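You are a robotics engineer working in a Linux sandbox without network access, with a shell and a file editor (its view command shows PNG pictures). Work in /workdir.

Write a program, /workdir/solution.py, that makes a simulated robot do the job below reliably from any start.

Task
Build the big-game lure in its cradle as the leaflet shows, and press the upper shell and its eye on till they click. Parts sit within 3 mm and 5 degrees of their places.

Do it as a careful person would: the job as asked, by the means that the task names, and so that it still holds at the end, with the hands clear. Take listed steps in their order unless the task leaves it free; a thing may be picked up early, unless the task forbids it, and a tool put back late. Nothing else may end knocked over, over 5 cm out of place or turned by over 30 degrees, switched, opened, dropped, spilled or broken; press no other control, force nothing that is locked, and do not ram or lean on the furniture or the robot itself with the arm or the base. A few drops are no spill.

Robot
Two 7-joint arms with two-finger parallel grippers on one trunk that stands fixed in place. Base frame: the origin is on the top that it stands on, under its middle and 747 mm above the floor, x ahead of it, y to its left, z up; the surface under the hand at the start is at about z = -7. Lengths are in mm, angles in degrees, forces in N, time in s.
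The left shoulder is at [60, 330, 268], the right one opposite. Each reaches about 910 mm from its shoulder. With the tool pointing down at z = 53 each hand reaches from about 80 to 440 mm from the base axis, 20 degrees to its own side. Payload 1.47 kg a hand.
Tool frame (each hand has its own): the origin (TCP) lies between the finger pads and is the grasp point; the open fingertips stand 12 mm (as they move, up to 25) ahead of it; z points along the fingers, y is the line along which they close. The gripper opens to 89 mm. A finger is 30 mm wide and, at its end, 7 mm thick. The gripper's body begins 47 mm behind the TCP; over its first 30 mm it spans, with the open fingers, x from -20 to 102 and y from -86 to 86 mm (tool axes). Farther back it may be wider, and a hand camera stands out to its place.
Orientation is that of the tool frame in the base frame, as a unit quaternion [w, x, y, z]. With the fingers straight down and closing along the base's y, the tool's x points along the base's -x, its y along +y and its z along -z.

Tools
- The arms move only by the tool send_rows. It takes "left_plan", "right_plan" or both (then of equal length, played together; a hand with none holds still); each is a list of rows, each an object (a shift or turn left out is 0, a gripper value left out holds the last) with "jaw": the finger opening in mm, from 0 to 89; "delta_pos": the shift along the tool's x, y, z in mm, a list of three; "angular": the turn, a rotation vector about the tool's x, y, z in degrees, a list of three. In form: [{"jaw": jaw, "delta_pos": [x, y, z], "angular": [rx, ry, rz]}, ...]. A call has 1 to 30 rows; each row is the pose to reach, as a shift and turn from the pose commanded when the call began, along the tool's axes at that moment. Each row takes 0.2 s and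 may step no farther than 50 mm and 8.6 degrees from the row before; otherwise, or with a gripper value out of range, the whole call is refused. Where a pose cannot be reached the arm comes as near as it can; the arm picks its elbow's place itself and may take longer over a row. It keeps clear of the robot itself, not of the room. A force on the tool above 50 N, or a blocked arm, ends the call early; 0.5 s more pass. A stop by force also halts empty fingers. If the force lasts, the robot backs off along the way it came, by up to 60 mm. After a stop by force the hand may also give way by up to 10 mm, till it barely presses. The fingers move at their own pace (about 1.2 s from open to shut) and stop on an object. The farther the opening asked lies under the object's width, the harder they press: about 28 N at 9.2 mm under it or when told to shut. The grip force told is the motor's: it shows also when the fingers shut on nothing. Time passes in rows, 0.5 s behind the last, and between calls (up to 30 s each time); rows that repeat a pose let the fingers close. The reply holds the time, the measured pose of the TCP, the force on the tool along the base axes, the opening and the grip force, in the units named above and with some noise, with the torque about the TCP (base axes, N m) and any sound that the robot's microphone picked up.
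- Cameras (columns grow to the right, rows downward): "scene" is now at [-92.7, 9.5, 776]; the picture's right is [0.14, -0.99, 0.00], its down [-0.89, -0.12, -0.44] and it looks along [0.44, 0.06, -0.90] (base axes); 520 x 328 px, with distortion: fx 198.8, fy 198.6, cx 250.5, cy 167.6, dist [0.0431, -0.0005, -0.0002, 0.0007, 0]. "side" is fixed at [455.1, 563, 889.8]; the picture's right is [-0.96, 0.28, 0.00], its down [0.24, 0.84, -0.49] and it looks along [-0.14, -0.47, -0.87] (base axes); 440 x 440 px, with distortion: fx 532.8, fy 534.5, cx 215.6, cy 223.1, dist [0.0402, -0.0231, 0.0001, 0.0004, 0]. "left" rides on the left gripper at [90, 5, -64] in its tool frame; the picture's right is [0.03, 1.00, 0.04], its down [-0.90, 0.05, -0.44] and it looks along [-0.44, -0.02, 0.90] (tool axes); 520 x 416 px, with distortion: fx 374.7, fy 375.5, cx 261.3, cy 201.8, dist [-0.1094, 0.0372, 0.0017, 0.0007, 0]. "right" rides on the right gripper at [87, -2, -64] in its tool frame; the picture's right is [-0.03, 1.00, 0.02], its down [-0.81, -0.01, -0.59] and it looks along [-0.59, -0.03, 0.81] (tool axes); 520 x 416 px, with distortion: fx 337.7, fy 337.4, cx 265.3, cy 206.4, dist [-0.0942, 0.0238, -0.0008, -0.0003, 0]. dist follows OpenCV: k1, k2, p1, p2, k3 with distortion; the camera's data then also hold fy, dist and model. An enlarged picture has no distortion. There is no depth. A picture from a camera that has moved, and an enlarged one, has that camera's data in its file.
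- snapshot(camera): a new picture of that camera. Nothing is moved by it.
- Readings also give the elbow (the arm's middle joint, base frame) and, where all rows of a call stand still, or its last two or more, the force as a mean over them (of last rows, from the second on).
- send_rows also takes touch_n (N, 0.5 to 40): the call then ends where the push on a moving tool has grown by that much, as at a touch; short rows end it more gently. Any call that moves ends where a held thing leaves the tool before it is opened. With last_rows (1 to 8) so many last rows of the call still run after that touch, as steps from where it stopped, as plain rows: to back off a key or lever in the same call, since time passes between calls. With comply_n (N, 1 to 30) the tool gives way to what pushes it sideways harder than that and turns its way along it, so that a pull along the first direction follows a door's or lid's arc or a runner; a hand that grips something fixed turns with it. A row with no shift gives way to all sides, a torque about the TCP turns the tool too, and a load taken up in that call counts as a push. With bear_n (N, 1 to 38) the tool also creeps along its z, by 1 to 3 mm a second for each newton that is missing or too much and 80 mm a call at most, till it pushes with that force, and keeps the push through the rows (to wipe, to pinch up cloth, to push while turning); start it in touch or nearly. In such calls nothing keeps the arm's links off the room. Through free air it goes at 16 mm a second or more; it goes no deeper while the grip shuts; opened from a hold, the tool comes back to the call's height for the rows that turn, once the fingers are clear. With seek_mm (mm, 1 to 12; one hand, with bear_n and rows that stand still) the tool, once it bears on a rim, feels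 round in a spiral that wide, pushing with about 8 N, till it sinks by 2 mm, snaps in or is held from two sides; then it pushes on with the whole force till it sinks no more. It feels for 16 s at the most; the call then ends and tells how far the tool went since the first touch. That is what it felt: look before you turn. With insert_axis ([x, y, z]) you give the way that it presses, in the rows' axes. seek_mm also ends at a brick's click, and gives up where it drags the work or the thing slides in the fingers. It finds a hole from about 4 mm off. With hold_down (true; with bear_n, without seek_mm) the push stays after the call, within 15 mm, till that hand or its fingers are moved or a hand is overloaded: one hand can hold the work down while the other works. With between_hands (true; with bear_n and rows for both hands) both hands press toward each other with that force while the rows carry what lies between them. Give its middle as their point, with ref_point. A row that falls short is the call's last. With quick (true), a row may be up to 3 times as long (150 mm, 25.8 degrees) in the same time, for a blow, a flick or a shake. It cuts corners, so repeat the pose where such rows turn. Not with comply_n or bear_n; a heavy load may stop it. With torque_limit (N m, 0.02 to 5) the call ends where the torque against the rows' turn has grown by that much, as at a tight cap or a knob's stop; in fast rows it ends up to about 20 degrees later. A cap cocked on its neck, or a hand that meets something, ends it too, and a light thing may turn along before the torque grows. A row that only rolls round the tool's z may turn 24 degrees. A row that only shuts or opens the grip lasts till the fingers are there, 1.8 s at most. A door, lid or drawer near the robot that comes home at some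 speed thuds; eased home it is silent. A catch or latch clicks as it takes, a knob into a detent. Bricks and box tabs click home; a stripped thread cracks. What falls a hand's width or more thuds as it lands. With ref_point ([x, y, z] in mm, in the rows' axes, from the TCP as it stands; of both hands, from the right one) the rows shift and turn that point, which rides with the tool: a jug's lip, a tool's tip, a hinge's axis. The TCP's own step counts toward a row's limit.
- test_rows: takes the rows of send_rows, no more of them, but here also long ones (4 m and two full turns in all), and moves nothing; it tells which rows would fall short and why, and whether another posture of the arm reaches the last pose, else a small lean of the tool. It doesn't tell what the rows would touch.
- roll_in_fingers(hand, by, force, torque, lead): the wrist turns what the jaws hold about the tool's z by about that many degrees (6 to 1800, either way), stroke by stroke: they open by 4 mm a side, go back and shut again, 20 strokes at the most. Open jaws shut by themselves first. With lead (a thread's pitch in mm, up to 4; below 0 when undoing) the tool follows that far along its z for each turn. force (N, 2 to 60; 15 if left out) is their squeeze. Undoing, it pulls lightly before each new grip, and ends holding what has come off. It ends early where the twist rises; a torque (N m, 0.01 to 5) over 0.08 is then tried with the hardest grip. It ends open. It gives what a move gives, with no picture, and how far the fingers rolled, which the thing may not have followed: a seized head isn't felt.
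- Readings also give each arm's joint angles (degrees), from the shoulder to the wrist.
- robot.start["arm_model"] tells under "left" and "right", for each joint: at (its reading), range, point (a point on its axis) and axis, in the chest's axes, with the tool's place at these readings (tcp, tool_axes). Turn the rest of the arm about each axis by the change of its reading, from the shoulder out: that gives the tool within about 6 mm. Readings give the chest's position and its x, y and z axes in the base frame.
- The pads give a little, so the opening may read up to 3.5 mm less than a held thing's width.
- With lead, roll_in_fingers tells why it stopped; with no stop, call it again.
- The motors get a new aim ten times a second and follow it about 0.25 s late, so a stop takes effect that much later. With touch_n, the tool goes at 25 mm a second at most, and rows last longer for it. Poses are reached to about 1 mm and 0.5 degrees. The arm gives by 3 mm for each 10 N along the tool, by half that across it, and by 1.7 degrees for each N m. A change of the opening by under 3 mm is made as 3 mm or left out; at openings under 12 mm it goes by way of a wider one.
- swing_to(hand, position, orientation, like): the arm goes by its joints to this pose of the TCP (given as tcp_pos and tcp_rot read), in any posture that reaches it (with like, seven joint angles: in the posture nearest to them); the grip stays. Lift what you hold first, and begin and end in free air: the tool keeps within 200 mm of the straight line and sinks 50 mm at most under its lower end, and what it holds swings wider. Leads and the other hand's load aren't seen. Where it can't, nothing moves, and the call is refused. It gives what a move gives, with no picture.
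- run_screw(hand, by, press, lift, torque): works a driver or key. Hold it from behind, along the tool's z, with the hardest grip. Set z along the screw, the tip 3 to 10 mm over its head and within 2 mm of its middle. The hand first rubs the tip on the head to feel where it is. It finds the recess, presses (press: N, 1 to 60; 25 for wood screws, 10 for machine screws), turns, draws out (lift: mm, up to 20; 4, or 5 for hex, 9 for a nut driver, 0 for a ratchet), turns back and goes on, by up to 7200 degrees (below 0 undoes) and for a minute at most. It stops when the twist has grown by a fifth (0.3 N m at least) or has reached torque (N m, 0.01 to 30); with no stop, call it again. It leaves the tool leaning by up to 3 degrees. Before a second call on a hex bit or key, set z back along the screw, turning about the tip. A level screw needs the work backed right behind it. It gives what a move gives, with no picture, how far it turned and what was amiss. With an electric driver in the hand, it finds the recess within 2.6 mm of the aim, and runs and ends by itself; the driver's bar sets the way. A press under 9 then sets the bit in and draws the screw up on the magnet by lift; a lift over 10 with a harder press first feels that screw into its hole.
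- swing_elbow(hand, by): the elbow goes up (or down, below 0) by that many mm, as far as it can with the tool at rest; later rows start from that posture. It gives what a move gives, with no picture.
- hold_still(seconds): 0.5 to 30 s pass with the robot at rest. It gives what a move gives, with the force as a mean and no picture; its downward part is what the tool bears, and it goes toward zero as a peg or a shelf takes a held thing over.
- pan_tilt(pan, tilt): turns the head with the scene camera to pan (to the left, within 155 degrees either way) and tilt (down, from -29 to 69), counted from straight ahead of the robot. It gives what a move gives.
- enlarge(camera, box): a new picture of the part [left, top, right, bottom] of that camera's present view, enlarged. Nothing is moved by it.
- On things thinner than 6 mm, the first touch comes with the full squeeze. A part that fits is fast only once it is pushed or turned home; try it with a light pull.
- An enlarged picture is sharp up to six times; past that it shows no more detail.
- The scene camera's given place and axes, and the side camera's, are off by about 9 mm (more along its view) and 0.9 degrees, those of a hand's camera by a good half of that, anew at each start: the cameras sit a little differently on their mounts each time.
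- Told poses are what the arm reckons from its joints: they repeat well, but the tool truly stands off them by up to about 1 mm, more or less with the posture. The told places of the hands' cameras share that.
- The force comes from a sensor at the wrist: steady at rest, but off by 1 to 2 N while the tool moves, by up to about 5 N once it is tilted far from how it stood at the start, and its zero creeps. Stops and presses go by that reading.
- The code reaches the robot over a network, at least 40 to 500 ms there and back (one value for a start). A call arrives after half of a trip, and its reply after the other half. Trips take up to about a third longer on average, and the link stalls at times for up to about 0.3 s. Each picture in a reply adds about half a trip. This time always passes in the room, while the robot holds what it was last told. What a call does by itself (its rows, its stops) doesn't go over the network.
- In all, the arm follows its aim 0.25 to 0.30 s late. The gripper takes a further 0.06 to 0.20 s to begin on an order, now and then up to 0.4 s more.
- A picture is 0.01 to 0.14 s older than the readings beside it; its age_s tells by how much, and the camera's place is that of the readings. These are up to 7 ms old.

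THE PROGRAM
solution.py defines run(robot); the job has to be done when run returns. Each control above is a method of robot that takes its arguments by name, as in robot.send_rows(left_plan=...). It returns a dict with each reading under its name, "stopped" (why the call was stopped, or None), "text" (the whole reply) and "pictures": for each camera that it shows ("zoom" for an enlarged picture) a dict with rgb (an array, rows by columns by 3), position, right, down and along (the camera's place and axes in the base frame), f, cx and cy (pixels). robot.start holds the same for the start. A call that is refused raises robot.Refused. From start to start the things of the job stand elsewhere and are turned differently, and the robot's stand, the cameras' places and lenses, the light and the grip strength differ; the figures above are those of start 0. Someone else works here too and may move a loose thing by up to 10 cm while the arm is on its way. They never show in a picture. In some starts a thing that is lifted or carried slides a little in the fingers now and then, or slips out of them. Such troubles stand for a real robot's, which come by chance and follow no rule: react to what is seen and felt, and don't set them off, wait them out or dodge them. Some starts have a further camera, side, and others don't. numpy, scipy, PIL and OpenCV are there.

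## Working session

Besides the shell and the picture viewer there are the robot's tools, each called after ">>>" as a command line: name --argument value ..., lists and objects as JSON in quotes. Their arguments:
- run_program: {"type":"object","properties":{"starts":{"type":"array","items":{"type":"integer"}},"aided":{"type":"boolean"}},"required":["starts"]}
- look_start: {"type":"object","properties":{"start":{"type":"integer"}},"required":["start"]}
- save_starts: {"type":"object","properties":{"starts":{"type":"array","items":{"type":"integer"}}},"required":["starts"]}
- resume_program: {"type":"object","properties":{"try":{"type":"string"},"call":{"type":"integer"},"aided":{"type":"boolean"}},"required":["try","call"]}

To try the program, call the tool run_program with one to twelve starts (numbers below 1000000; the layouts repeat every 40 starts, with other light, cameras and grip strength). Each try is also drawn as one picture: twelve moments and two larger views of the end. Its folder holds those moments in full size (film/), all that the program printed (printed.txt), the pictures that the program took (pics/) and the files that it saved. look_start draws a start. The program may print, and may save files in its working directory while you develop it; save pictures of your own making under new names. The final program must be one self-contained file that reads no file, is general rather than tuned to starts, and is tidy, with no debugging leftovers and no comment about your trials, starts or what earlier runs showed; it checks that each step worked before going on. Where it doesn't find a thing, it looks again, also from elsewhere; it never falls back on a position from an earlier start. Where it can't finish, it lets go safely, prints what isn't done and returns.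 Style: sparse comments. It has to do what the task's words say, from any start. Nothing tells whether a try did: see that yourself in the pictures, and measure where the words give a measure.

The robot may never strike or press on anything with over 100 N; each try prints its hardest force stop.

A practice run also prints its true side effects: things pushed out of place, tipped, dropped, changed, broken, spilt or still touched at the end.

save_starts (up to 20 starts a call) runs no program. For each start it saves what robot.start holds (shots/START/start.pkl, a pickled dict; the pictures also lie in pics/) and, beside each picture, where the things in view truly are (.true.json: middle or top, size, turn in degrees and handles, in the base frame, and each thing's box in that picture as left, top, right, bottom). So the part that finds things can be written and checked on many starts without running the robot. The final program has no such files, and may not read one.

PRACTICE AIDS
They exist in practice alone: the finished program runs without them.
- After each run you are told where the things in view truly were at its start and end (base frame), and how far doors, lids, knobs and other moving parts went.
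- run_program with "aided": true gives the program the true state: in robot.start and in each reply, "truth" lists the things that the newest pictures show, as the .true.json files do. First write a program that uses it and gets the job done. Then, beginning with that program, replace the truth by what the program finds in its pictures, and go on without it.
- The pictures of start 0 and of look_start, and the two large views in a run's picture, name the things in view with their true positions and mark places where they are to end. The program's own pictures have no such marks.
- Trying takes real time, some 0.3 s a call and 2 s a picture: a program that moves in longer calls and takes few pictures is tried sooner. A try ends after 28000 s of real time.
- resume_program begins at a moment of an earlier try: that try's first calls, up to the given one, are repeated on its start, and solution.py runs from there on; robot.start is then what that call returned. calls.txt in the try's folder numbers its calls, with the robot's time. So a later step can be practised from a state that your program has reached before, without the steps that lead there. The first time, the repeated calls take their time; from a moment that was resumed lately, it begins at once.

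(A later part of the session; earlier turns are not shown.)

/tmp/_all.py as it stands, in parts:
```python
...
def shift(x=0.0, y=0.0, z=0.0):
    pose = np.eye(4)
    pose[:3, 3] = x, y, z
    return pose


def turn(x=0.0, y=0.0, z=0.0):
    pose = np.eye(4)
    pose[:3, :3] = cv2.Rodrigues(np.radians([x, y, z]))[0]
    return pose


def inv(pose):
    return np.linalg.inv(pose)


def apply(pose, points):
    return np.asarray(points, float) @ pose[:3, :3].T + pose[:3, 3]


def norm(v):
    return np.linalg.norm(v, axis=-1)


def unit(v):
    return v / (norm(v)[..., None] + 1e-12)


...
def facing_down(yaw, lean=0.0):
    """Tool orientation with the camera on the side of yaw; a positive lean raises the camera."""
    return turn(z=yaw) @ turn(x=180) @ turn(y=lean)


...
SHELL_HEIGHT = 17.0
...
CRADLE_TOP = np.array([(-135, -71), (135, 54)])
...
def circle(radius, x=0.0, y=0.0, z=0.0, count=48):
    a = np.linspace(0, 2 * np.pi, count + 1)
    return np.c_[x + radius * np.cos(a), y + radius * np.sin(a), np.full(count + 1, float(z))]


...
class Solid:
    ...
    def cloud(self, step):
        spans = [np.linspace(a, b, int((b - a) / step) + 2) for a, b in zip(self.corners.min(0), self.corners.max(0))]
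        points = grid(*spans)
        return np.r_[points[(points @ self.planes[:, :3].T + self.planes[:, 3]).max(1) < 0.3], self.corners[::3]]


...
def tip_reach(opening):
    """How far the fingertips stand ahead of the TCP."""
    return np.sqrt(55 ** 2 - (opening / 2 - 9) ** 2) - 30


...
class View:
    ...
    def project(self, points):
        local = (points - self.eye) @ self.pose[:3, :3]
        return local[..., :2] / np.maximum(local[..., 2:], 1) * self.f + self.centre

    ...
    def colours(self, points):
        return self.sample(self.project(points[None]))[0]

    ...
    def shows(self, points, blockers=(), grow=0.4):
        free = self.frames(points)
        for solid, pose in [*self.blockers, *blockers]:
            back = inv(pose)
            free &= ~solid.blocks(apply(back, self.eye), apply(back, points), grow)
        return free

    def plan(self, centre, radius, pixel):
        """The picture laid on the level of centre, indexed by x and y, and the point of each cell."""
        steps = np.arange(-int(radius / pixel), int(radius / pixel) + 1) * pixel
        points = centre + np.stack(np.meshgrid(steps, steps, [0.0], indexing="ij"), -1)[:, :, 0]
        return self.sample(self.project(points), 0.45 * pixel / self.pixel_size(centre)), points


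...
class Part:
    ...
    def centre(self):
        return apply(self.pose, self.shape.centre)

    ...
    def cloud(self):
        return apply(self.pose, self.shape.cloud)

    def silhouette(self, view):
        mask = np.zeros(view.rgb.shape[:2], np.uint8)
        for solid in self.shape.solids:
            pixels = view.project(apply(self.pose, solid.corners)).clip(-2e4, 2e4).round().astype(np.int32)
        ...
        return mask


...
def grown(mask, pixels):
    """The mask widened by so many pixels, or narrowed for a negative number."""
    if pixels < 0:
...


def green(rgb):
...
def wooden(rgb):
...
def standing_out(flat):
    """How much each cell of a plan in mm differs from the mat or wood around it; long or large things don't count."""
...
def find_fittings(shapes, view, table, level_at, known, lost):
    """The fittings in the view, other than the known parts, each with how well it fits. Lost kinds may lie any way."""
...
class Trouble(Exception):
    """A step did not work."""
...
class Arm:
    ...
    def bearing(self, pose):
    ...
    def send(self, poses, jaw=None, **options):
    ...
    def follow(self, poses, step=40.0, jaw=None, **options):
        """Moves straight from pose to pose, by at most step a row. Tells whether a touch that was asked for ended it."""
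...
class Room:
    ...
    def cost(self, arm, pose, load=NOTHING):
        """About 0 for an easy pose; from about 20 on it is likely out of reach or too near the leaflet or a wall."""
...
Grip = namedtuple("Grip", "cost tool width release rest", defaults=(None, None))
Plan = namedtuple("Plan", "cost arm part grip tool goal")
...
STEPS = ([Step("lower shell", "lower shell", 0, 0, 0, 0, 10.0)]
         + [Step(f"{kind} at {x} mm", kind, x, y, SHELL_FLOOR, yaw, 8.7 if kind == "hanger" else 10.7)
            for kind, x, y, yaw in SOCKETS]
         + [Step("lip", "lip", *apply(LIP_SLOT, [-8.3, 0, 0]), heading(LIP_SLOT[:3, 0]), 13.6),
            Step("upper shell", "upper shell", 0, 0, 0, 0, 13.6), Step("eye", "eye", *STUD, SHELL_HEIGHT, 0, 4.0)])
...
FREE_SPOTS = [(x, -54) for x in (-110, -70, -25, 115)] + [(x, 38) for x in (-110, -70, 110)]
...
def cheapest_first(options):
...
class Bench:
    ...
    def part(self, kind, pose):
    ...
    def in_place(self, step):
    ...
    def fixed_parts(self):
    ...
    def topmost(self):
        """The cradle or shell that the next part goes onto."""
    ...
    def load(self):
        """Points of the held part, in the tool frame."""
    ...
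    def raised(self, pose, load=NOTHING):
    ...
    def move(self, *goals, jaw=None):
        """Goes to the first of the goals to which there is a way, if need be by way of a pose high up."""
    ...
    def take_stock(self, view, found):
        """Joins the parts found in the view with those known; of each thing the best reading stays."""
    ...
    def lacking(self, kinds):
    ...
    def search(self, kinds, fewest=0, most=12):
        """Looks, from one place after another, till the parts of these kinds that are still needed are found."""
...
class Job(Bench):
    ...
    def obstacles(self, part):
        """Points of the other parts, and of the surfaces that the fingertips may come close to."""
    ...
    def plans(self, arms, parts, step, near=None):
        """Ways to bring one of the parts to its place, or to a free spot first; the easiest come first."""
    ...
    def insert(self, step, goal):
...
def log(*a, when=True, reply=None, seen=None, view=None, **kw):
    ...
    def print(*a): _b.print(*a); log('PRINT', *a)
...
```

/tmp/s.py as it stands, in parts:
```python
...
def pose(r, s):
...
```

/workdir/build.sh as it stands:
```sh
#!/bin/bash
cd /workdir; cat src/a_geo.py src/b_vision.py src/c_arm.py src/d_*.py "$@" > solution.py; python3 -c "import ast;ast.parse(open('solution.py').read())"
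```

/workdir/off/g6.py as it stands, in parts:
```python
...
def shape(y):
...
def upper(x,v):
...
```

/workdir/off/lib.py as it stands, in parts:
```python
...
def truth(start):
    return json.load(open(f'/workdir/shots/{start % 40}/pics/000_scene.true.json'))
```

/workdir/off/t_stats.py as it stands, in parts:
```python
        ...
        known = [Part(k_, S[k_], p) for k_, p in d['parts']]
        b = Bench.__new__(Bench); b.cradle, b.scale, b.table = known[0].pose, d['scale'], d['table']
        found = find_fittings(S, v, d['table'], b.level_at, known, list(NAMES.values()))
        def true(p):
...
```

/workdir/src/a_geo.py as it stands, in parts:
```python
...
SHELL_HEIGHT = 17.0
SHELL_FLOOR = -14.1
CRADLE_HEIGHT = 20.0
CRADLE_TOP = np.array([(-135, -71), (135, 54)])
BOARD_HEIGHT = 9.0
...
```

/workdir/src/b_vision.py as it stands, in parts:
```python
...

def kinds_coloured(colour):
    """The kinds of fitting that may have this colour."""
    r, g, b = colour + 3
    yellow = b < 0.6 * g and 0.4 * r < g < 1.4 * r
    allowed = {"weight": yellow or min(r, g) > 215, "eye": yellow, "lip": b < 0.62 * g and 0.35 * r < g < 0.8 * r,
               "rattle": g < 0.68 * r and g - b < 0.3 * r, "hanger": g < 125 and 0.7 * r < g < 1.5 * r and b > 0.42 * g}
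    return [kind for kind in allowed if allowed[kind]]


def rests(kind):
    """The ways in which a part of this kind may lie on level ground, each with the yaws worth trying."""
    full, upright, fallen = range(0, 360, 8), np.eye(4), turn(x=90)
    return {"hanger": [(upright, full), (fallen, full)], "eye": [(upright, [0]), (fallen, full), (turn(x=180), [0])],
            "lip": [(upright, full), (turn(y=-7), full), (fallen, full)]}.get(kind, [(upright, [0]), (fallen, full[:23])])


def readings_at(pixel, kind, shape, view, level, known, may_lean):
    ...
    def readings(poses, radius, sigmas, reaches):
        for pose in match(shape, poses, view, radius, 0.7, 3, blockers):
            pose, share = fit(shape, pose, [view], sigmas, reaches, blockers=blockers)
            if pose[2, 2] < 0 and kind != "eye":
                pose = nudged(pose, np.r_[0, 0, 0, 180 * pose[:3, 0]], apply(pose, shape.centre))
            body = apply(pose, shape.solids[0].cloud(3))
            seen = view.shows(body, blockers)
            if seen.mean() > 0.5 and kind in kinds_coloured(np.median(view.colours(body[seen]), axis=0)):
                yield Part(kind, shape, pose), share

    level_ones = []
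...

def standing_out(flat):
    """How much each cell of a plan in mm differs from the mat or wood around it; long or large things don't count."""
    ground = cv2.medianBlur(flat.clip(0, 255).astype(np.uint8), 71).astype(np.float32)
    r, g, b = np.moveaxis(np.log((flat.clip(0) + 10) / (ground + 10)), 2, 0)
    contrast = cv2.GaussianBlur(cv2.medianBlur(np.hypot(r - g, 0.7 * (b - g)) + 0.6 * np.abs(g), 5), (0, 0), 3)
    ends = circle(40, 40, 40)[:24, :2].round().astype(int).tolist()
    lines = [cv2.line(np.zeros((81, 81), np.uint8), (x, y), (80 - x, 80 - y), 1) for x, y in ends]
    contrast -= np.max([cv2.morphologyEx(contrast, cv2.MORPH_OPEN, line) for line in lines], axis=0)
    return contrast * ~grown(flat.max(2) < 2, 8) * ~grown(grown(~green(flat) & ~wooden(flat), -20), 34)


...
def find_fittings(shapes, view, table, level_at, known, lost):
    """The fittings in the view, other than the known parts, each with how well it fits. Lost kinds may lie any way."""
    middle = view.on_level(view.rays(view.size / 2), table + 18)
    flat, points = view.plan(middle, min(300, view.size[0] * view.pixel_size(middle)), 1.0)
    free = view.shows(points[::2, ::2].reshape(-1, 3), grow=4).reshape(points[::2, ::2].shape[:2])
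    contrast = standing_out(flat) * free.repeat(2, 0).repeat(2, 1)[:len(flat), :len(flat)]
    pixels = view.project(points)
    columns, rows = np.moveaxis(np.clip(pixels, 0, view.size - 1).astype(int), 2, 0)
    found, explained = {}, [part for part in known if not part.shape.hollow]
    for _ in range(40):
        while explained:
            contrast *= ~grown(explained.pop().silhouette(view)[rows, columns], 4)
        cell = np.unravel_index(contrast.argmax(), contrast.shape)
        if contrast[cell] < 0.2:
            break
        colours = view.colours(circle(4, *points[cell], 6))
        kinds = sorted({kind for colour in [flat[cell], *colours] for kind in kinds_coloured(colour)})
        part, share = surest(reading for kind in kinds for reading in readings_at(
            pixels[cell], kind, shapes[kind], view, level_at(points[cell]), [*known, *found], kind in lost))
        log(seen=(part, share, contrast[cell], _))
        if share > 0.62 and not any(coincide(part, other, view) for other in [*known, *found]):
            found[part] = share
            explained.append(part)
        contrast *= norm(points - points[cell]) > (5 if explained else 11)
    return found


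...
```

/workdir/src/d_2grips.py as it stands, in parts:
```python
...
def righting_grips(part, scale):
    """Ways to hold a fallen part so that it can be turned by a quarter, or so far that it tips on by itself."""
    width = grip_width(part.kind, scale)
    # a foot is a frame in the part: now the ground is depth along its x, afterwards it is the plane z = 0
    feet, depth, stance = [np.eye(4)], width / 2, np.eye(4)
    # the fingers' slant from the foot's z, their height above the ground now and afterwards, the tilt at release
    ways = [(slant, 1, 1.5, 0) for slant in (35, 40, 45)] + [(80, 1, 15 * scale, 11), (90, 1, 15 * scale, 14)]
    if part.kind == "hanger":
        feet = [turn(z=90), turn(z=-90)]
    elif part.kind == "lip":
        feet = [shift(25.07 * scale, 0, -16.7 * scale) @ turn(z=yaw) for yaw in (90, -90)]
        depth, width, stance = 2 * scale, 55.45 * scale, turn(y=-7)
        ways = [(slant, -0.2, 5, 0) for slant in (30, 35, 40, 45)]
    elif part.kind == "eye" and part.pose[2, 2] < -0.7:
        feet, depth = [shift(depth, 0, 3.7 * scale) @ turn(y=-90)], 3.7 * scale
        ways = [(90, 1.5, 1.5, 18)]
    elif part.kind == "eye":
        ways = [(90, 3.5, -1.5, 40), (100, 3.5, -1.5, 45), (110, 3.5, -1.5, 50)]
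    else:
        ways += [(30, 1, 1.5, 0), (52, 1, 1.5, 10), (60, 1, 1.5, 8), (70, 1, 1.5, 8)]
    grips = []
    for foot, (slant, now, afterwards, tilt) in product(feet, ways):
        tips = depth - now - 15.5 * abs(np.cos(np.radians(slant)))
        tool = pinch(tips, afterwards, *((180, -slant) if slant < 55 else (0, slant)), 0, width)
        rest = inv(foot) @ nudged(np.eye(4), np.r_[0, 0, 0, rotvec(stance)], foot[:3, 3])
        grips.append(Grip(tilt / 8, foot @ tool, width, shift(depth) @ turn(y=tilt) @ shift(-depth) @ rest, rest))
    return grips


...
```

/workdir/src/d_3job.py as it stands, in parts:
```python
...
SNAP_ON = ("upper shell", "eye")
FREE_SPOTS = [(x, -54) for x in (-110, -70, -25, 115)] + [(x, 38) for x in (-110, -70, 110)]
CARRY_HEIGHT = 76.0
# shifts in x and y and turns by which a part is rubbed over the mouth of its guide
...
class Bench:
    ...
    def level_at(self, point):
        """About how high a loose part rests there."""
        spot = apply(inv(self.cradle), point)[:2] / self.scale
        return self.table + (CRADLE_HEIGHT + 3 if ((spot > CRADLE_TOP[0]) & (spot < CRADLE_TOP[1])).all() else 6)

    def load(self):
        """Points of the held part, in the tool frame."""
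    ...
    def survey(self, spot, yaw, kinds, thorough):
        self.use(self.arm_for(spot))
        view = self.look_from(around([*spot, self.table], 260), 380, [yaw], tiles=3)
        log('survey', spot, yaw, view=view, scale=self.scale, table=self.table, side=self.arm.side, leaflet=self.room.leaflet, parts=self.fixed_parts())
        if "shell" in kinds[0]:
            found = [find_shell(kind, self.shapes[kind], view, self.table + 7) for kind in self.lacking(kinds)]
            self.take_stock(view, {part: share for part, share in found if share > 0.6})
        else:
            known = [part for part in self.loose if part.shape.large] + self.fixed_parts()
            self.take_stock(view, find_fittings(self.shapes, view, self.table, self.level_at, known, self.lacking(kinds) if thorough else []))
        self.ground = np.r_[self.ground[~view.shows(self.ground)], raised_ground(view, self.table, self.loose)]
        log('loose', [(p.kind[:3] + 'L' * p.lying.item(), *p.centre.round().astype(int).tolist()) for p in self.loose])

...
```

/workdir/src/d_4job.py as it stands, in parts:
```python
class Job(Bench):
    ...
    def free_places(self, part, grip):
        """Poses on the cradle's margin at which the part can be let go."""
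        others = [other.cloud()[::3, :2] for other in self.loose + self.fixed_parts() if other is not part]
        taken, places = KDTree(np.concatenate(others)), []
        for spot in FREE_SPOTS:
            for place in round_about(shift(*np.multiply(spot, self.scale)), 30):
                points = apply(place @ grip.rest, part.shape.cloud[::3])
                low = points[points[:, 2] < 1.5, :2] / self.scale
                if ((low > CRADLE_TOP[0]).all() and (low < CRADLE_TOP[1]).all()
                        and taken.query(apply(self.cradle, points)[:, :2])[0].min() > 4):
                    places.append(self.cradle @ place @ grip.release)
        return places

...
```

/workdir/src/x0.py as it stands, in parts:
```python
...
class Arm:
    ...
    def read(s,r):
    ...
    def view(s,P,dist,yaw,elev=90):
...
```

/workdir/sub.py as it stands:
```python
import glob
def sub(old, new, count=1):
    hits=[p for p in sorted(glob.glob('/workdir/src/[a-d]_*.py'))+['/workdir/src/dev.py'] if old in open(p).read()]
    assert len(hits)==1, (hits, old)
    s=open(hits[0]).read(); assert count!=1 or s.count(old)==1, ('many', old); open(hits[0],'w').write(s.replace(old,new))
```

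View /workdir/v/show.png

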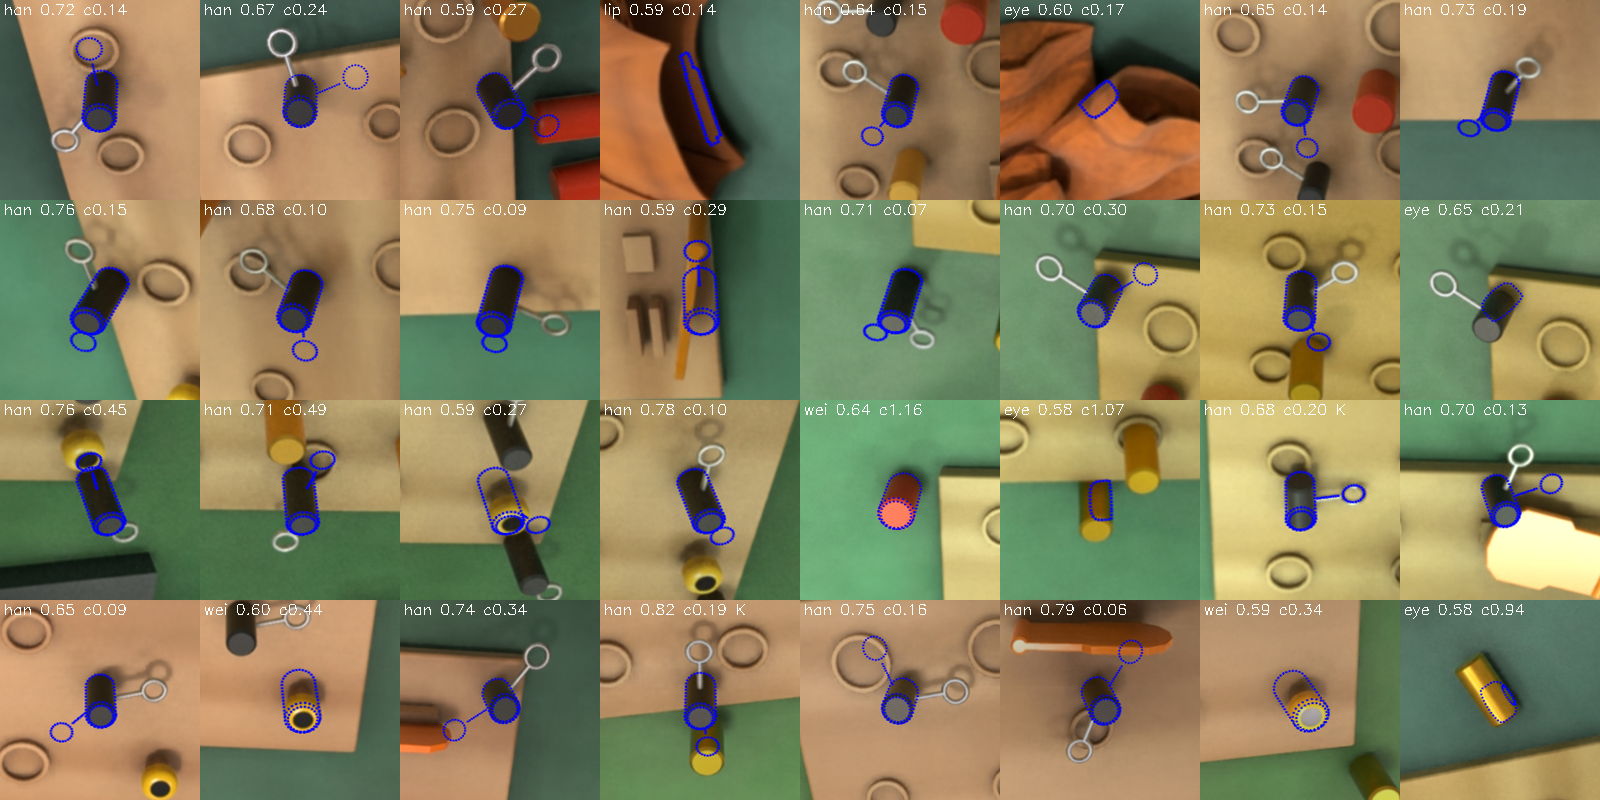

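```bash
cd /workdir && cat > off/t_slips.py <<'E'
import pickle, glob, numpy as np, json, sys
for f in sorted(glob.glob(f'runs/{sys.argv[1] if len(sys.argv) > 1 else ""}*/calls.pkl')):
    try: C = [c for c in pickle.load(open(f, 'rb'))[2] if c['name'] != 'test_rows' and 'after' in c]
    except Exception: continue
    st = int(f.split('start')[1].split('/')[0]); cr = json.load(open(f'shots/{st % 40}/pics/000_scene.true.json'))['things'][0]['centre']
    for i, c in enumerate(C):
        if 'left the tool' in str(c['after'].get('stopped')):
            side = c['args'].get('hand') or ('left' if 'left_plan' in c['args'] else 'right')
            g = max(j for j in range(i) if (C[j]['args'].get(side + '_plan') or [{}])[0].get('jaw') == 0)
            p, p0 = np.array(c['after'][side + '_tcp_pos']), np.array(C[g]['after'][side + '_tcp_pos'])
            print(f.split('/')[1], side, 'w', C[g]['after'][side + '_opening'], c['name'], 'call', i - g, 'dt %.1f' % (c['after']['t'] - C[g]['after']['t']), 'moved %.0f up %.0f' % (np.hypot(*(p - p0)[:2]), (p - p0)[2]), 'to cradle %.0f' % np.hypot(*(p[:2] - cr[:2])))
E
python3 off/t_slips.py; grep -h "lip" runs/016_start7/log.txt | cut -c1-200 | head -30; grep -A12 "view 23" runs/016_start7/log.txt | cut -c1-200
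```

```text
012_start13 right w 13.6 send_rows call 1 dt 1.6 moved 1 up 54 to cradle 189
012_start16 right w 13.6 send_rows call 2 dt 4.2 moved 64 up 66 to cradle 264
012_start8 right w 12.7 send_rows call 1 dt 1.7 moved 1 up 59 to cradle 206
015_start0 right w 13.6 send_rows call 2 dt 6.6 moved 349 up 59 to cradle 51
016_start6 right w 10.4 send_rows call 2 dt 6.7 moved 200 up 67 to cradle 157
016_start6 right w 0.0 send_rows call 62 dt 466.5 moved 146 up -77 to cradle 309
019_start2 right w 10.4 send_rows call 1 dt 1.6 moved 0 up 49 to cradle 372
019_start33 left w 54.0 send_rows call 1 dt 1.7 moved 1 up 40 to cradle 287
019_start33 left w 12.3 send_rows call 1 dt 1.9 moved 0 up 56 to cradle 117
019_start33 right w 15.6 send_rows call 2 dt 5.8 moved 258 up 66 to cradle 154
019_start35 right w 3.1 send_rows call 2 dt 4.6 moved 160 up 67 to cradle 164
62 loose [('eye', 374, -528, 18), ('han', 462, -364, 20), ('rat', 364, -434, 22), ('rat', 495, -439, 22), ('han', 441, -463, 19), ('wei', 331, -349, 20), ('wei', 426, -529, 18), ('han', 311, -418, 16)
126 loose [('eye', 374, -528, 18), ('han', 462, -364, 20), ('rat', 364, -434, 22), ('rat', 495, -439, 22), ('han', 441, -463, 19), ('wei', 331, -349, 20), ('wei', 426, -529, 18), ('han', 311, -418, 16
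239 plan lip right 3.67 tool [462.99 -469.52 52.44|179.5 -3.8 97.5] grip [41.24 -0.00 29.29|180.0 -10.0 180.0] put [358.12 -218.84 67.27|180.0 -10.0 108.1]
242   view 15 examine lip 0.75 [458.90 -431.15 21.42|0.5 -7.0 -82.3] moved [0.63 0.86 2.92] foot 7.69
246   view 16 examine lip 0.72 [459.91 -430.94 23.19|-0.3 -6.8 -82.6] moved [0.9  0.19 1.69] foot 9.46
246 plan lip right 2.07 tool [463.83 -459.96 56.21|-179.7 -3.2 97.4] grip [33.02 -0.00 29.29|180.0 -10.0 180.0] put [355.57 -211.02 67.27|180.0 -10.0 108.1]
258 PRINT Trying again: TEST DROP lip.
327 loose [('eye', 374, -528, 18), ('rat', 365, -434, 22), ('rat', 496, -439, 22), ('han', 443, -463, 21), ('wei', 331, -349, 20), ('wei', 428, -527, 22), ('upp', 329, 193, 18), ('wei', 504, -510, 20)
327 plan lip right 32.77 tool [414.17 -420.66 36.08|-176.9 -45.1 169.9] grip [25.76 -23.86 13.96|180.0 45.0 -90.0] put [215.20 -56.90 51.05|-170.1 44.6 44.8]
348   view 21 examine lip 0.77 [404.40 -395.98 13.55|89.7 -2.6 -98.2] moved [ 0.58 -1.82  2.45] foot 11.24
352   view 22 examine lip 0.63 [404.33 -396.23 11.23|90.1 -5.1 -98.6] moved [-0.24 -0.15 -1.21] foot 8.95
352 plan lip right 67.05 tool [386.95 -417.40 37.25|172.8 -44.9 -3.5] grip [25.76 23.86 13.96|180.0 45.0 90.0] put [237.58 -60.51 51.05|170.1 44.6 60.9]
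358   view 23 examine lip 0.67 [404.04 -395.81 10.78|89.6 -5.2 -98.0] moved [-0.02  0.38 -0.4 ] foot 8.44
358 PRINT Trying again: there is no way to take the lip.
368 PRINT Trying again: there is no way to take the lip.
369 PRINT SKIP lip
460 loose [('rat', 366, -433, 22), ('rat', 496, -439, 22), ('han', 443, -463, 21), ('wei', 331, -349, 20), ('wei', 428, -527, 22), ('wei', 504, -510, 20), ('hanL', 392, -276, 6), ('lipL', 400, -421, 1
358   view 23 examine lip 0.67 [404.04 -395.81 10.78|89.6 -5.2 -98.0] moved [-0.02  0.38 -0.4 ] foot 8.44
358 TEST 14 right hand would fall short: row 5, 6, 7, 8, 12, 13, 14 (row 5: joint 5, 6 at its end (1 is at the shoulder); short by 7.0 mm and 38.0 degrees; another posture 
358 TEST 14 right hand would fall short: row 5, 7, 12, 13, 14 (row 5: joint 5, 6 at its end (1 is at the shoulder); short by 4.0 mm and 27.0 degrees; another posture of the
358 plan cost 93.30
358 PRINT Trying again: there is no way to take the lip.
361 TEST 14 right hand would fall short: row 5, 6, 7, 8, 12, 13, 14 (row 5: joint 5, 6 at its end (1 is at the shoulder); short by 7.0 mm and 38.0 degrees; another posture 
361 TEST 14 right hand would fall short: row 5, 7, 12, 13, 14 (row 5: joint 5, 6 at its end (1 is at the shoulder); short by 5.0 mm and 26.0 degrees; another posture of the
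361 TEST 4 right hand would fall short: row 1, 2, 3, 4 (row 1: joint 5, 7 at its end (1 is at the shoulder); short by 55.0 mm and 13.0 degrees; another posture of the arm 
368 TEST 18 left hand would fall short: row 9, 10, 11 (row 9: the arm is stretched; short by 6.0 mm and 0.0 degrees; another posture of the arm reaches the last pose)
368 plan cost 92.30
368 PRINT Trying again: there is no way to take the lip.
369 PRINT SKIP lip
374   view 24 work 0.92 [-0.42 0.11 -0.15|-0.2 -0.0 0.1]
```

```bash
cd /workdir && cat off/t_plan.py | cut -c1-260; python3 - <<'E'
exec(open('/workdir/off/lib.py').read())
for r in ('015_start0','019_start35'):
    print(r, [(i, d['tag']) for i, d in enumerate(load(r)) if d['tag']=='survey'])
E
python3 off/show.py 019_start35 64r 67r; cp v/show.png v/a.png
```

```text
exec(open('/workdir/off/lib.py').read())
NAMES = {'brass weight': 'weight', 'lure rattle': 'rattle', 'hook hanger': 'hanger', 'diving lip': 'lip', 'lure eye': 'eye', 'lower lure shell': 'lower shell', 'upper lure shell': 'upper shell'}
class R: pass
for s in map(int, sys.argv[1:]):
    r = R(); r.start = pickle.load(open(f'shots/{s}/start.pkl', 'rb')); j = Job(r); TT = truth(s)['things']
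    c = [t for t in TT if 'cradle' in t['name']][0]; j.scale = c['size'][0] / 270; j.shapes = make_shapes(j.scale); j.table = c['foot_top_z'][0]
    j.cradle = shift(*c['centre'][:2], j.table + 20 * j.scale) @ turn(z=c['yaw']) @ shift(0, 8.6 * j.scale); j.lure = j.cradle @ shift(z=17 * j.scale)
    j.room = Room(View([r.start['pictures']['scene']]), j.table)
    for t in TT:
        if 'leaflet' in t['name']: j.room.leaflet = shift(*t['centre'][:2], j.table) @ turn(z=t['yaw'] + 90) @ shift(-96)
        if 'board' in t['name']: j.ground = np.r_[j.ground, apply(shift(*t['centre'][:2], j.table + 9) @ turn(z=t['yaw']), grid(np.arange(-t['size'][0] / 2, t['size'][0] / 2, 3), np.arange(-t['size'][1] / 2, t['size'][1] / 2, 3), [0]))]
        if t['name'] in NAMES:
            k = NAMES[t['name']]; sh = j.shapes[k]; rest = turn(z=t['yaw']) @ (turn(x=90) if t['tilt'] > 60 else np.eye(4))
            p = j.part(k, shift(*t['centre']) @ rest @ shift(*-(sh.cloud.min(0) + sh.cloud.max(0)) / 2))
            p.pose[2, 3] += (j.table + 9 if 'shell' in k else t['foot_top_z'][0]) - p.cloud()[:, 2].min(); j.loose.append(p)
    o = []; t0 = time.time(); j.arm = j.left
    for step in STEPS:
        p = next(j.plans(j.arms, [p for p in j.loose if p.kind == step.kind], step), None)
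        if p is None: o.append("-"); j.built.append(step); continue
        j.arm = p.arm
        o.append(f"{step.kind[:2]}{'L' if p.part.lying else ''}{'S' if p.grip.rest is not None and p.grip.rest is p.grip.release else ''}{p.arm.side[0].upper()}{p.cost:.0f}" + (f"/{angle_between(p.tool[:3, 2], -UP):.0f}" if p.tool[2, 2] > -0.999 else ''))
        j.loose.remove(p.part); j.built.append(step)
    print(s, *o, '%.0fs' % (time.time() - t0), flush=True)
015_start0 [(1, 'survey'), (2, 'survey'), (27, 'survey'), (82, 'survey'), (83, 'survey'), (84, 'survey'), (85, 'survey'), (86, 'survey'), (87, 'survey'), (88, 'survey'), (89, 'survey'), (90, 'survey'), (91, 'survey'), (92, 'survey'), (93, 'survey'), (94, 'survey'), (95, 'survey'), (96, 'survey'), (97, 'survey'), (98, 'survey'), (99, 'survey'), (100, 'survey'), (101, 'survey'), (102, 'survey'), (103, 'survey'), (104, 'survey'), (105, 'survey'), (106, 'survey'), (107, 'survey'), (108, 'survey'), (109, 'survey'), (110, 'survey'), (111, 'survey'), (112, 'survey'), (113, 'survey'), (114, 'survey'), (115, 'survey'), (116, 'survey'), (117, 'survey'), (118, 'survey'), (119, 'survey'), (120, 'survey'), (121, 'survey'), (122, 'survey'), (123, 'survey'), (124, 'survey'), (125, 'survey'), (126, 'survey'), (127, 'survey'), (128, 'survey'), (129, 'survey'), (130, 'survey'), (131, 'survey'), (132, 'survey'), (133, 'survey'), (134, 'survey'), (135, 'survey'), (136, 'survey'), (137, 'survey'), (138, 'survey'), (139, 'survey'), (140, 'survey'), (141, 'survey'), (142, 'survey'), (143, 'survey'), (144, 'survey'), (145, 'survey'), (146, 'survey'), (147, 'survey'), (148, 'survey'), (149, 'survey'), (150, 'survey'), (151, 'survey'), (152, 'survey'), (153, 'survey')]
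019_start35 [(1, 'survey'), (2, 'survey'), (3, 'survey'), (64, 'survey'), (65, 'survey'), (66, 'survey'), (67, 'survey'), (68, 'survey'), (69, 'survey'), (70, 'survey'), (71, 'survey'), (72, 'survey'), (73, 'survey'), (74, 'survey'), (75, 'survey'), (76, 'survey'), (77, 'survey'), (78, 'survey'), (79, 'survey'), (80, 'survey'), (81, 'survey'), (82, 'survey'), (83, 'survey'), (84, 'survey'), (85, 'survey'), (86, 'survey'), (87, 'survey'), (88, 'survey'), (89, 'survey'), (90, 'survey'), (91, 'survey'), (92, 'survey'), (93, 'survey'), (94, 'survey'), (95, 'survey'), (96, 'survey'), (97, 'survey'), (98, 'survey'), (99, 'survey'), (100, 'survey'), (101, 'survey'), (102, 'survey'), (103, 'survey'), (104, 'survey'), (105, 'survey'), (106, 'survey'), (107, 'survey'), (108, 'survey'), (109, 'survey'), (110, 'survey'), (111, 'survey'), (112, 'survey'), (113, 'survey'), (114, 'survey'), (115, 'survey'), (116, 'survey'), (117, 'survey'), (118, 'survey'), (119, 'survey'), (120, 'survey'), (121, 'survey'), (122, 'survey'), (123, 'survey'), (124, 'survey'), (125, 'survey'), (126, 'survey'), (127, 'survey'), (128, 'survey'), (129, 'survey'), (130, 'survey'), (131, 'survey'), (132, 'survey'), (133, 'survey'), (134, 'survey'), (135, 'survey')]
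```

View /workdir/v/a.png

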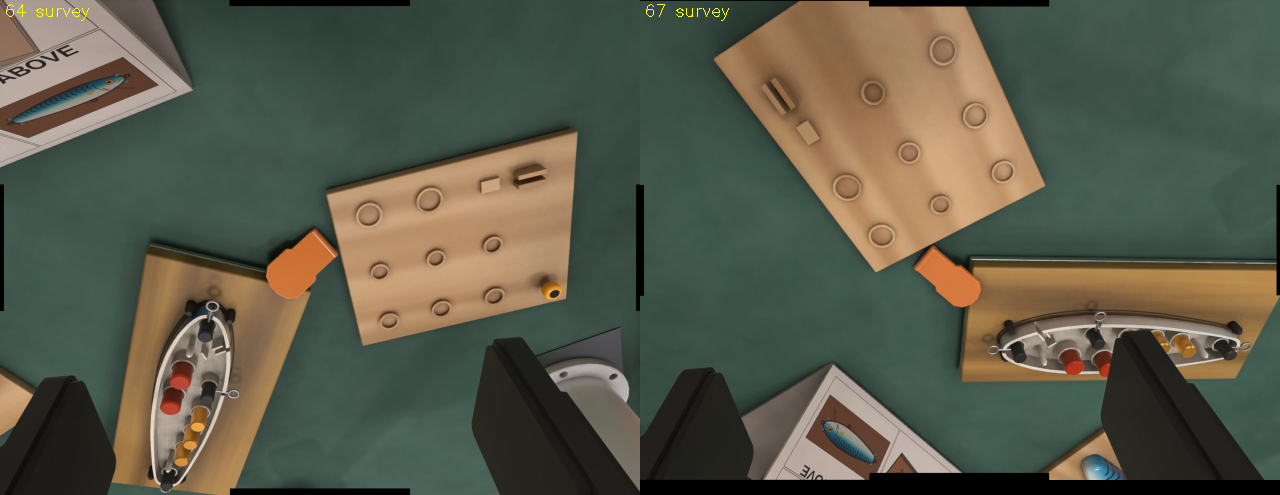

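```bash
cd /workdir && cat > /tmp/e.py <<'E'
import sys; sys.path.insert(0,'/workdir')
from sub import sub
sub('''def standing_out(flat):
    """How much each cell of a plan in mm differs from the mat or wood around it; long or large things don't count."""
    ground = cv2.medianBlur(flat.clip(0, 255).astype(np.uint8), 71).astype(np.float32)
    r, g, b = np.moveaxis(np.log((flat.clip(0) + 10) / (ground + 10)), 2, 0)
    contrast = cv2.GaussianBlur(cv2.medianBlur(np.hypot(r - g, 0.7 * (b - g)) + 0.6 * np.abs(g), 5), (0, 0), 3)
''', '''def standing_out(flat, shells):
    """How much each cell of a plan in mm differs from the ground around it; long or large things don't count."""
    hue, tone = difference(flat, cv2.medianBlur(flat.clip(0, 255).astype(np.uint8), 71).astype(np.float32))
    contrast = cv2.GaussianBlur(cv2.medianBlur(hue + 0.6 * tone, 5), (0, 0), 3)
''')
sub("~grown(grown(~green(flat) & ~wooden(flat), -20), 34)", "~grown(grown(~green(flat) & ~wooden(flat) & ~shells, -20), 34)")
sub('''def kinds_coloured(colour):''', '''def difference(rgb, other):
    """How much two colours differ in hue, and in brightness."""
    r, g, b = np.moveaxis(np.log((rgb.clip(0) + 10) / (other.clip(0) + 10)), -1, 0)
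    return np.hypot(r - g, 0.7 * (b - g)), np.abs(g)


def kinds_coloured(colour):''')
sub('''            body = apply(pose, shape.solids[0].cloud(3))
            seen = view.shows(body, blockers)
            if seen.mean() > 0.5 and kind in kinds_coloured(np.median(view.colours(body[seen]), axis=0)):
                yield Part(kind, shape, pose), share
''', '''            if has_its_colour(Part(kind, shape, pose), view, blockers):
                yield Part(kind, shape, pose), share
''')
sub('''def rests(kind):''', '''def has_its_colour(part, view, blockers):
    body = apply(part.pose, part.shape.solids[0].cloud(3))
    seen = view.shows(body, blockers)
    if seen.mean() < 0.5:
        return False
    colour = np.median(view.colours(body[seen]), axis=0)
    hue, tone = np.median(difference(colour, view.colours(circle(part.shape.radius + 6, *part.centre))), axis=1)
    return part.kind in kinds_coloured(colour) and (tone > 0.25 if part.kind == "hanger" else hue > 0.2)


def rests(kind):''')
sub('''    contrast = standing_out(flat) * free.repeat(2, 0).repeat(2, 1)[:len(flat), :len(flat)]
    pixels = view.project(points)
    columns, rows = np.moveaxis(np.clip(pixels, 0, view.size - 1).astype(int), 2, 0)
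    found, explained = {}, [part for part in known if not part.shape.hollow]
''', '''    pixels = view.project(points)
    columns, rows = np.moveaxis(np.clip(pixels, 0, view.size - 1).astype(int), 2, 0)
    shells = sum((part.silhouette(view)[rows, columns] for part in known if "shell" in part.kind), 0 * rows) > 0
    contrast = standing_out(flat, shells) * free.repeat(2, 0).repeat(2, 1)[:len(flat), :len(flat)]
    found, explained = {}, [part for part in known if "shell" not in part.kind]
''')
sub("for kind in kinds_coloured(colour)})", "for kind in kinds_coloured(colour) if kind in shapes})")
sub('''    """The fittings in the view, other than the known parts, each with how well it fits. Lost kinds may lie any way."""''',
    '''    """Fittings of these shapes, other than the known parts, each with how well it fits. Lost kinds may lie any way."""''')
sub('''            self.take_stock(view, find_fittings(self.shapes, view, self.table, self.level_at, known, self.lacking(kinds) if thorough else []))
''', '''            shapes = {step.kind: self.shapes[step.kind] for step in STEPS if step not in self.built}
            lost = self.lacking(kinds) if thorough else []
            self.take_stock(view, find_fittings(shapes, view, self.table, self.level_at, known, lost))
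''')
sub('''        spot = apply(inv(self.cradle), point)[:2] / self.scale
''', '''        spot = apply(inv(self.cradle), point)[:2] / self.scale
        if self.built and norm(spot / LURE_HALVES) < 1:
            return self.topmost().centre[2] + SHELL_HEIGHT / 2
''')
sub('''SHELL_FLOOR = -14.1
''', '''SHELL_FLOOR = -14.1
LURE_HALVES = (105.0, 27.75)
''')
sub("""FREE_SPOTS = [(x, -54) for x in (-110, -70, -25, 115)] + [(x, 38) for x in (-110, -70, 110)]
""", """FREE_SPOTS = [(x, -54, 0) for x in (-110, -70, -25, 115)] + [(x, 38, 0) for x in (-110, -70, 110)]
SPOTS_ON_LURE = [(x, 0, 2 * SHELL_HEIGHT) for x in (0, 30)]
""")
sub('''        """Poses on the cradle's margin at which the part can be let go."""
        others = [other.cloud()[::3, :2] for other in self.loose + self.fixed_parts() if other is not part]
        taken, places = KDTree(np.concatenate(others)), []
        for spot in FREE_SPOTS:
''', '''        """Poses on the cradle's margin, or on the closed lure, at which the part can be let go."""
        others = [other.cloud()[::3, :2] for other in self.loose + self.fixed_parts() if other is not part]
        taken, places = KDTree(np.concatenate(others)), []
        for spot in FREE_SPOTS + SPOTS_ON_LURE * (part.kind == "eye"):
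''')
sub('''                if ((low > CRADLE_TOP[0]).all() and (low < CRADLE_TOP[1]).all()
                        and taken.query(apply(self.cradle, points)[:, :2])[0].min() > 4):
''', '''                free = spot in SPOTS_ON_LURE or taken.query(apply(self.cradle, points)[:, :2])[0].min() > 4
                if free and (low > CRADLE_TOP[0]).all() and (low < CRADLE_TOP[1]).all():
''')
sub("ways = [(90, 1.5, 1.5, 18)]", "ways = [(90, 1.5, 1.5, 1), (90, 1.5, 1.5, 7), (82, 0.7, 1.5, 1), (82, 0.7, 1.5, 8)]")
sub("ways = [(90, 3.5, -1.5, 40), (100, 3.5, -1.5, 45), (110, 3.5, -1.5, 50)]", "ways = [(90, 3, 0, 20), (90, 3.5, -1.5, 40), (100, 3.5, -1.5, 45), (110, 3.5, -1.5, 50)]")
E
python3 /tmp/e.py
python3 - <<'E'
s = open('/workdir/off/t_plan.py').read()
head = s[:s.index("    o = []; t0")].replace("for s in map(int, sys.argv[1:]):", "def scene(s):") + "    return j\n"
open('/workdir/off/scene.py', 'w').write(head)
E
cat > off/t_fall.py <<'E'
exec(open('/workdir/off/scene.py').read())
cases = {'lip': ('lip', turn(x=90)), 'han': ('hanger', turn(x=90)), 'wei': ('weight', turn(x=90)), 'inv': ('eye', turn(x=180)), 'edge': ('eye', turn(x=90)), 'eye': ('eye', np.eye(4))}
for case in sys.argv[1].split(','):
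    kind, rest = cases[case]; out = []; t0 = time.time()
    for s in eval(sys.argv[2]):
        j = scene(s); rng = np.random.default_rng(s); step = [st for st in STEPS if st.kind == kind][-1]; j.arm = j.right
        for st in STEPS[:STEPS.index(step)]: j.built.append(st); j.loose.remove(next(p for p in j.loose if p.kind == st.kind))
        p = next(p for p in j.loose if p.kind == kind); c0 = p.centre
        while True:
            c = c0 + (j.lure[:3, 3] - c0) * rng.choice([0, rng.uniform(0, 1)]) + rng.normal(0, 25, 3)
            p.pose = shift(*c) @ turn(z=rng.uniform(0, 360)) @ rest @ shift(*-p.shape.centre)
            things, surf = j.obstacles(p); pts = p.cloud()
            hs = np.array([max([j.table] + list(surf[k, 2])) for k in KDTree(surf[:, :2]).query_ball_point(pts[::4, :2], 4)])
            if np.ptp(hs) < 1 and KDTree(things[:, :2]).query(pts[:, :2])[0].min() > 1: break
        p.pose[2, 3] += hs[0] - pts[:, 2].min(); o = []
        for _ in range(4):
            pl = next(j.plans(j.arms, [p], step), None)
            if pl is None: o.append('NONE'); break
            o.append(f"{'S' if pl.grip.rest is not None and pl.grip.rest is pl.grip.release else ''}{pl.arm.side[0].upper()}{pl.cost:.0f}" + '!' * int(pl.cost > 70))
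            if pl.grip.rest is None: break
            p.pose = pl.goal @ inv(pl.grip.release) @ pl.grip.rest
        out.append(f"{s}:" + ','.join(o))
    print(case, *out, '%.0fs' % (time.time() - t0), flush=True)
E
export OMP_NUM_THREADS=1 OPENBLAS_NUM_THREADS=1; (timeout 570 python3 off/t_fall.py lip,han "range(0,40,3)" > /tmp/s0.txt 2>&1 &  timeout 570 python3 off/t_fall.py inv,edge,wei "range(0,40,3)" > /tmp/s1.txt 2>&1; wait); cat /tmp/s0.txt /tmp/s1.txt
```

```text
Traceback (most recent call last):
  File "/workdir/off/t_fall.py", line 7, in <module>
    for st in STEPS[:STEPS.index(step)]: j.built.append(st); j.loose.remove(next(p for p in j.loose if p.kind == st.kind))
                                                                            ~~~~^^^^^^^^^^^^^^^^^^^^^^^^^^^^^^^^^^^^^^^^^
StopIteration
Traceback (most recent call last):
  File "/workdir/off/t_fall.py", line 7, in <module>
    for st in STEPS[:STEPS.index(step)]: j.built.append(st); j.loose.remove(next(p for p in j.loose if p.kind == st.kind))
                                                                            ~~~~^^^^^^^^^^^^^^^^^^^^^^^^^^^^^^^^^^^^^^^^^
StopIteration
```

```bash
cd /workdir && python3 - <<'E'
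s = open('off/t_fall.py').read()
s = s.replace("""        for st in STEPS[:STEPS.index(step)]: j.built.append(st); j.loose.remove(next(p for p in j.loose if p.kind == st.kind))
        p = next(p for p in j.loose if p.kind == kind); c0 = p.centre
""", """        p = next((p for p in j.loose if p.kind == kind), None)
        if p is None: continue
        for st in STEPS[:STEPS.index(step)]:
            j.built.append(st); q = next((q for q in j.loose if q.kind == st.kind and q is not p), None)
            if q: j.loose.remove(q)
        c0 = p.centre
""")
open('off/t_fall.py', 'w').write(s)
E
export OMP_NUM_THREADS=1 OPENBLAS_NUM_THREADS=1; (timeout 570 python3 off/t_fall.py lip,han "range(0,40,3)" > /tmp/s0.txt 2>&1 &  timeout 570 python3 off/t_fall.py inv,edge,wei "range(0,40,3)" > /tmp/s1.txt 2>&1; wait); cat /tmp/s0.txt /tmp/s1.txt
```

```text
lip 0:R14,R2 3:R12,R1 6:R10,R1 9:R16,R1 12:L29,R1 15:R13,L1 18:SR25,R9,R1 21:R11,L2 24:R11,R0 27:L28,L0 30:SR25,R9,R1 33:R12,R12 36:R13,R1 39:R28,L2 28s
han 0:SR29,L10,R0 3:R11,R0 6:R9,R0 9:R10,R0 12:R24,R0 15:R11,L0 18:SR27,R9,L1 21:R10,L0 24:R12,R1 27:R25,L0 30:SR30,R8,R0 33:R10,L1 36:R10,R0 39:R11,L0 31s
inv 0:R12,L11,R2 3:R17,SR25,R13,R2 6:R14,R12,R2 9:R10,R12,R1 12:R11,R13,R1 15:R10,L23,R1 18:R9,L13,R2 21:SR27,R11,L12,R2 24:R10,R14,R1 27:R10,L11,R1 30:R9,R11,R2 33:R13,L11,R2 36:R21,R24,R1 39:R10,SL30,L13,L2 37s
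edge 0:R22,L2 3:R26,R2 6:SR26,R24,R2 9:R11,R1 12:R14,R1 15:R12,R1 18:R15,L2 21:NONE 24:R12,R1 27:R11,L1 30:R19,R2 33:SR28,R14,L2 36:R30,R1 39:SR24,L21,L2 24s
wei 0:R10,L1 3:R10,R1 6:R10,R2 9:R10,R1 12:R11,R1 15:R10,R0 18:R10,L2 21:R10,L2 24:R10,R0 27:R10,L0 30:SR25,R8,R1 33:R10,L2 36:R10,R1 39:SR27,L9,R1 23s
```

```bash
cd /workdir && cat > /tmp/e.py <<'E'
import sys; sys.path.insert(0,'/workdir')
from sub import sub
sub('''        if arm.follow([plan.tool], 3, touch_n=6) and norm((arm.pose - plan.tool)[:3, 3]) > 3:
            raise Trouble(f"the fingers met something above the {part.kind}")
''', '''        touched = arm.follow([plan.tool], 3, touch_n=6)
        if touched and norm((arm.pose - plan.tool)[:3, 3]) > 3:
            raise Trouble(f"the fingers met something above the {part.kind}")
        if part.kind == "lip" and part.lying and not touched:
            # the fingertips feel for the ground, and leave room for how they advance as they shut
            advance = (tip_reach(opening) - tip_reach(width)) * plan.tool[2, 2]
            arm.follow([shift(z=-3 - advance) @ plan.tool], 0.8, touch_n=4)
            arm.follow([shift(z=advance) @ arm.aim])
''')
E
python3 /tmp/e.py
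cat > src/x1.py <<'E'

STEPS = [STEPS[k] for k in (0, 6, 9, 10, 11)]
DROPS = {'hanger': 1, 'lip': 2, 'eye': 3}
_take, _from, _n = Job.take, {}, {}
def take(self, plan):
    _take(self, plan)
    kind = plan.part.kind
    if plan.grip.rest is not None or not DROPS.get(kind): return
    DROPS[kind] -= 1; _n.clear(); self.tried = []
    arm = self.arm; rng = np.random.default_rng(int(abs(arm.pose[0, 3]) * 100))
    c0 = _from.setdefault(kind, arm.pose[:3, 3].copy()); step = next(step for step in STEPS if step not in self.built)
    way = (self.in_place(step).centre - c0) * [1, 1, 0]; f = max(0, rng.uniform(-0.2, 1))
    spot = (c0 + f * way) * [1, 1, 0]; lean = rng.uniform(30, 55) if kind == 'eye' else rng.uniform(0, 20)
    poses = [self.raised(shift(*spot) @ facing_down(arm.bearing(shift(*spot)) + y, lean) @ turn(x=rng.uniform(0, 12)), self.load()) for y in range(-180, 180, 30)]
    with suppress(Trouble): self.move(*cheapest_first((self.room.cost(arm, p, self.load()), p) for p in poses)[:3])
    self.held = None
    arm.send([shift(*(unit(way) * 6 * k)) @ arm.aim for k in range(1, 5)], 40); self.robot.hold_still(seconds=1)
    self.last_seen[kind] = arm.pose[:3, 3]
    raise Trouble('DROP %s f%.1f' % (kind, f))
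Job.take = take
_persist = Job.persist
Job.persist = lambda self, action, *a, times=3: _persist(self, action, *a, times=30 if times > 3 else 3)
_search = Job.search
Job.search = lambda self, kinds, fewest=0, most=4: _search(self, kinds, fewest, most)
_next = Job.next_step
def next_step(self):
    step = next(step for step in STEPS if step not in self.built); _n[step] = _n.get(step, 0) + 1
    if step.kind == 'hanger' and not DROPS['hanger']:
        STEPS[2:2] = _H if len(STEPS) == 5 else []; self.search(['hanger']); STEPS[:] = [s for s in STEPS if s not in _H]
        if any(p.lying and p.kind == 'hanger' for p in self.loose):
            self.tried += [Plan(0, None, p, Grip(0, turn(z=77), 0), None, None) for p in self.loose if p.kind == 'hanger' and not p.lying] * 12 * (not self.tried)
    if _n[step] == 4:
        print('SKIP', step.name); STEPS.remove(step); self.tried = []; return
    _next(self)
_H = [STEPS[1]._replace(name='x%d' % k) for k in (1, 2)]
Job.next_step = next_step
E
./build.sh src/x1.py src/dev.py && python3 off/t_det2.py 019_start35 lip 64 67 70 && python3 off/t_det2.py 019_start33 none 1 2
```

```text
Traceback (most recent call last):
  File "/workdir/off/t_det2.py", line 10, in <module>
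    found = find_fittings(S, v, d['table'], b.level_at, known, lost)
  File "/tmp/_all.py", line 686, in find_fittings
    part, share = surest(reading for kind in kinds for reading in readings_at(
                  ~~~~~~^^^^^^^^^^^^^^^^^^^^^^^^^^^^^^^^^^^^^^^^^^^^^^^^^^^^^^
  File "/tmp/_all.py", line 508, in surest
    return max(fits, key=lambda entry: entry[1], default=(None, 0.0))
  File "/tmp/_all.py", line 687, in <genexpr>
    pixels[cell], kind, shapes[kind], view, level_at(points[cell]), [*known, *found], kind in lost))
                                            ~~~~~~~~^^^^^^^^^^^^^^
  File "/tmp/_all.py", line 1236, in level_at
    if self.built and norm(spot / LURE_HALVES) < 1:
       ^^^^^^^^^^
AttributeError: 'Bench' object has no attribute 'built'
```

```bash
cd /workdir && sed -i "s/b.cradle, b.scale, b.table = known\[0\].pose, d\['scale'\], d\['table'\]/b.cradle, b.scale, b.table = known[0].pose, d['scale'], d['table']; b.built = known[1:]; b.topmost = lambda: [p for p in known if p.shape.large][-1]/" off/t_det2.py off/t_stats.py && python3 off/t_det2.py 019_start35 lip 64 67 70 && python3 off/t_det2.py 019_start33 eye 1 2; grep loose runs/019_start33/log.txt | head -2 | cut -c1-400; python3 -c "
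import json
print([(t['name'][-6:], t['centre'], t['tilt']) for t in json.load(open('shots/33/pics/000_scene.true.json'))['things'] if 'eye' in t['name'] or 'weight' in t['name']])"
```

```text
64 2 lip(344,-144,-1)t76p-21:0.73 | rej lip(346,-144,-4)t56p-22:0.70 lip(346,-144,-5)t56p-24:0.79 22s
67 1 lip(346,-143,-2)t78p-21:0.78 | rej 17s
70 0 | rej lip(340,-151,-11)t76p-24:0.60 lip(340,-151,-11)t76p-24:0.60 lip(340,-151,-11)t76p-24:0.60 18s
1 10 eye(189,-415,12)t0:0.88 | rej eye(194,-414,12)t158:0.65 eye(194,-414,12)t157:0.54 eye(326,-226,10)t1:0.52 eye(316,-389,10)t1:0.56 16s
2 9 eye(191,-420,11)t0:0.83 | rej eye(324,-219,9)t90:0.58 eye(323,-219,11)t101:0.58 eye(193,-418,11)t26:0.53 18s
85 loose [('han', 209, -234, 15), ('han', 278, -421, 16), ('wei', 205, -341, 17), ('rat', 309, -347, 17), ('eye', 189, -415, 12), ('rat', 321, -441, 17), ('han', 235, -332, 15), ('wei', 334, -303, 15), ('lip', 312, -397, 18), ('weiL', 317, -216, -1)]
112 loose [('han', 279, -422, 16), ('han', 237, -333, 16), ('wei', 336, -304, 17), ('wei', 206, -342, 17), ('rat', 322, -442, 18), ('eye', 193, -419, 13), ('rat', 310, -348, 17), ('han', 211, -235, 17), ('lip', 314, -400, 19), ('weiL', 317, -216, -1)]
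[('weight', [335.0, -303.0, 18.0], 0), ('weight', [318.0, -216.0, 2.0], 90), ('weight', [206.0, -341.0, 18.0], 0), ('re eye', [195.0, -413.0, 18.0], 0)]
```

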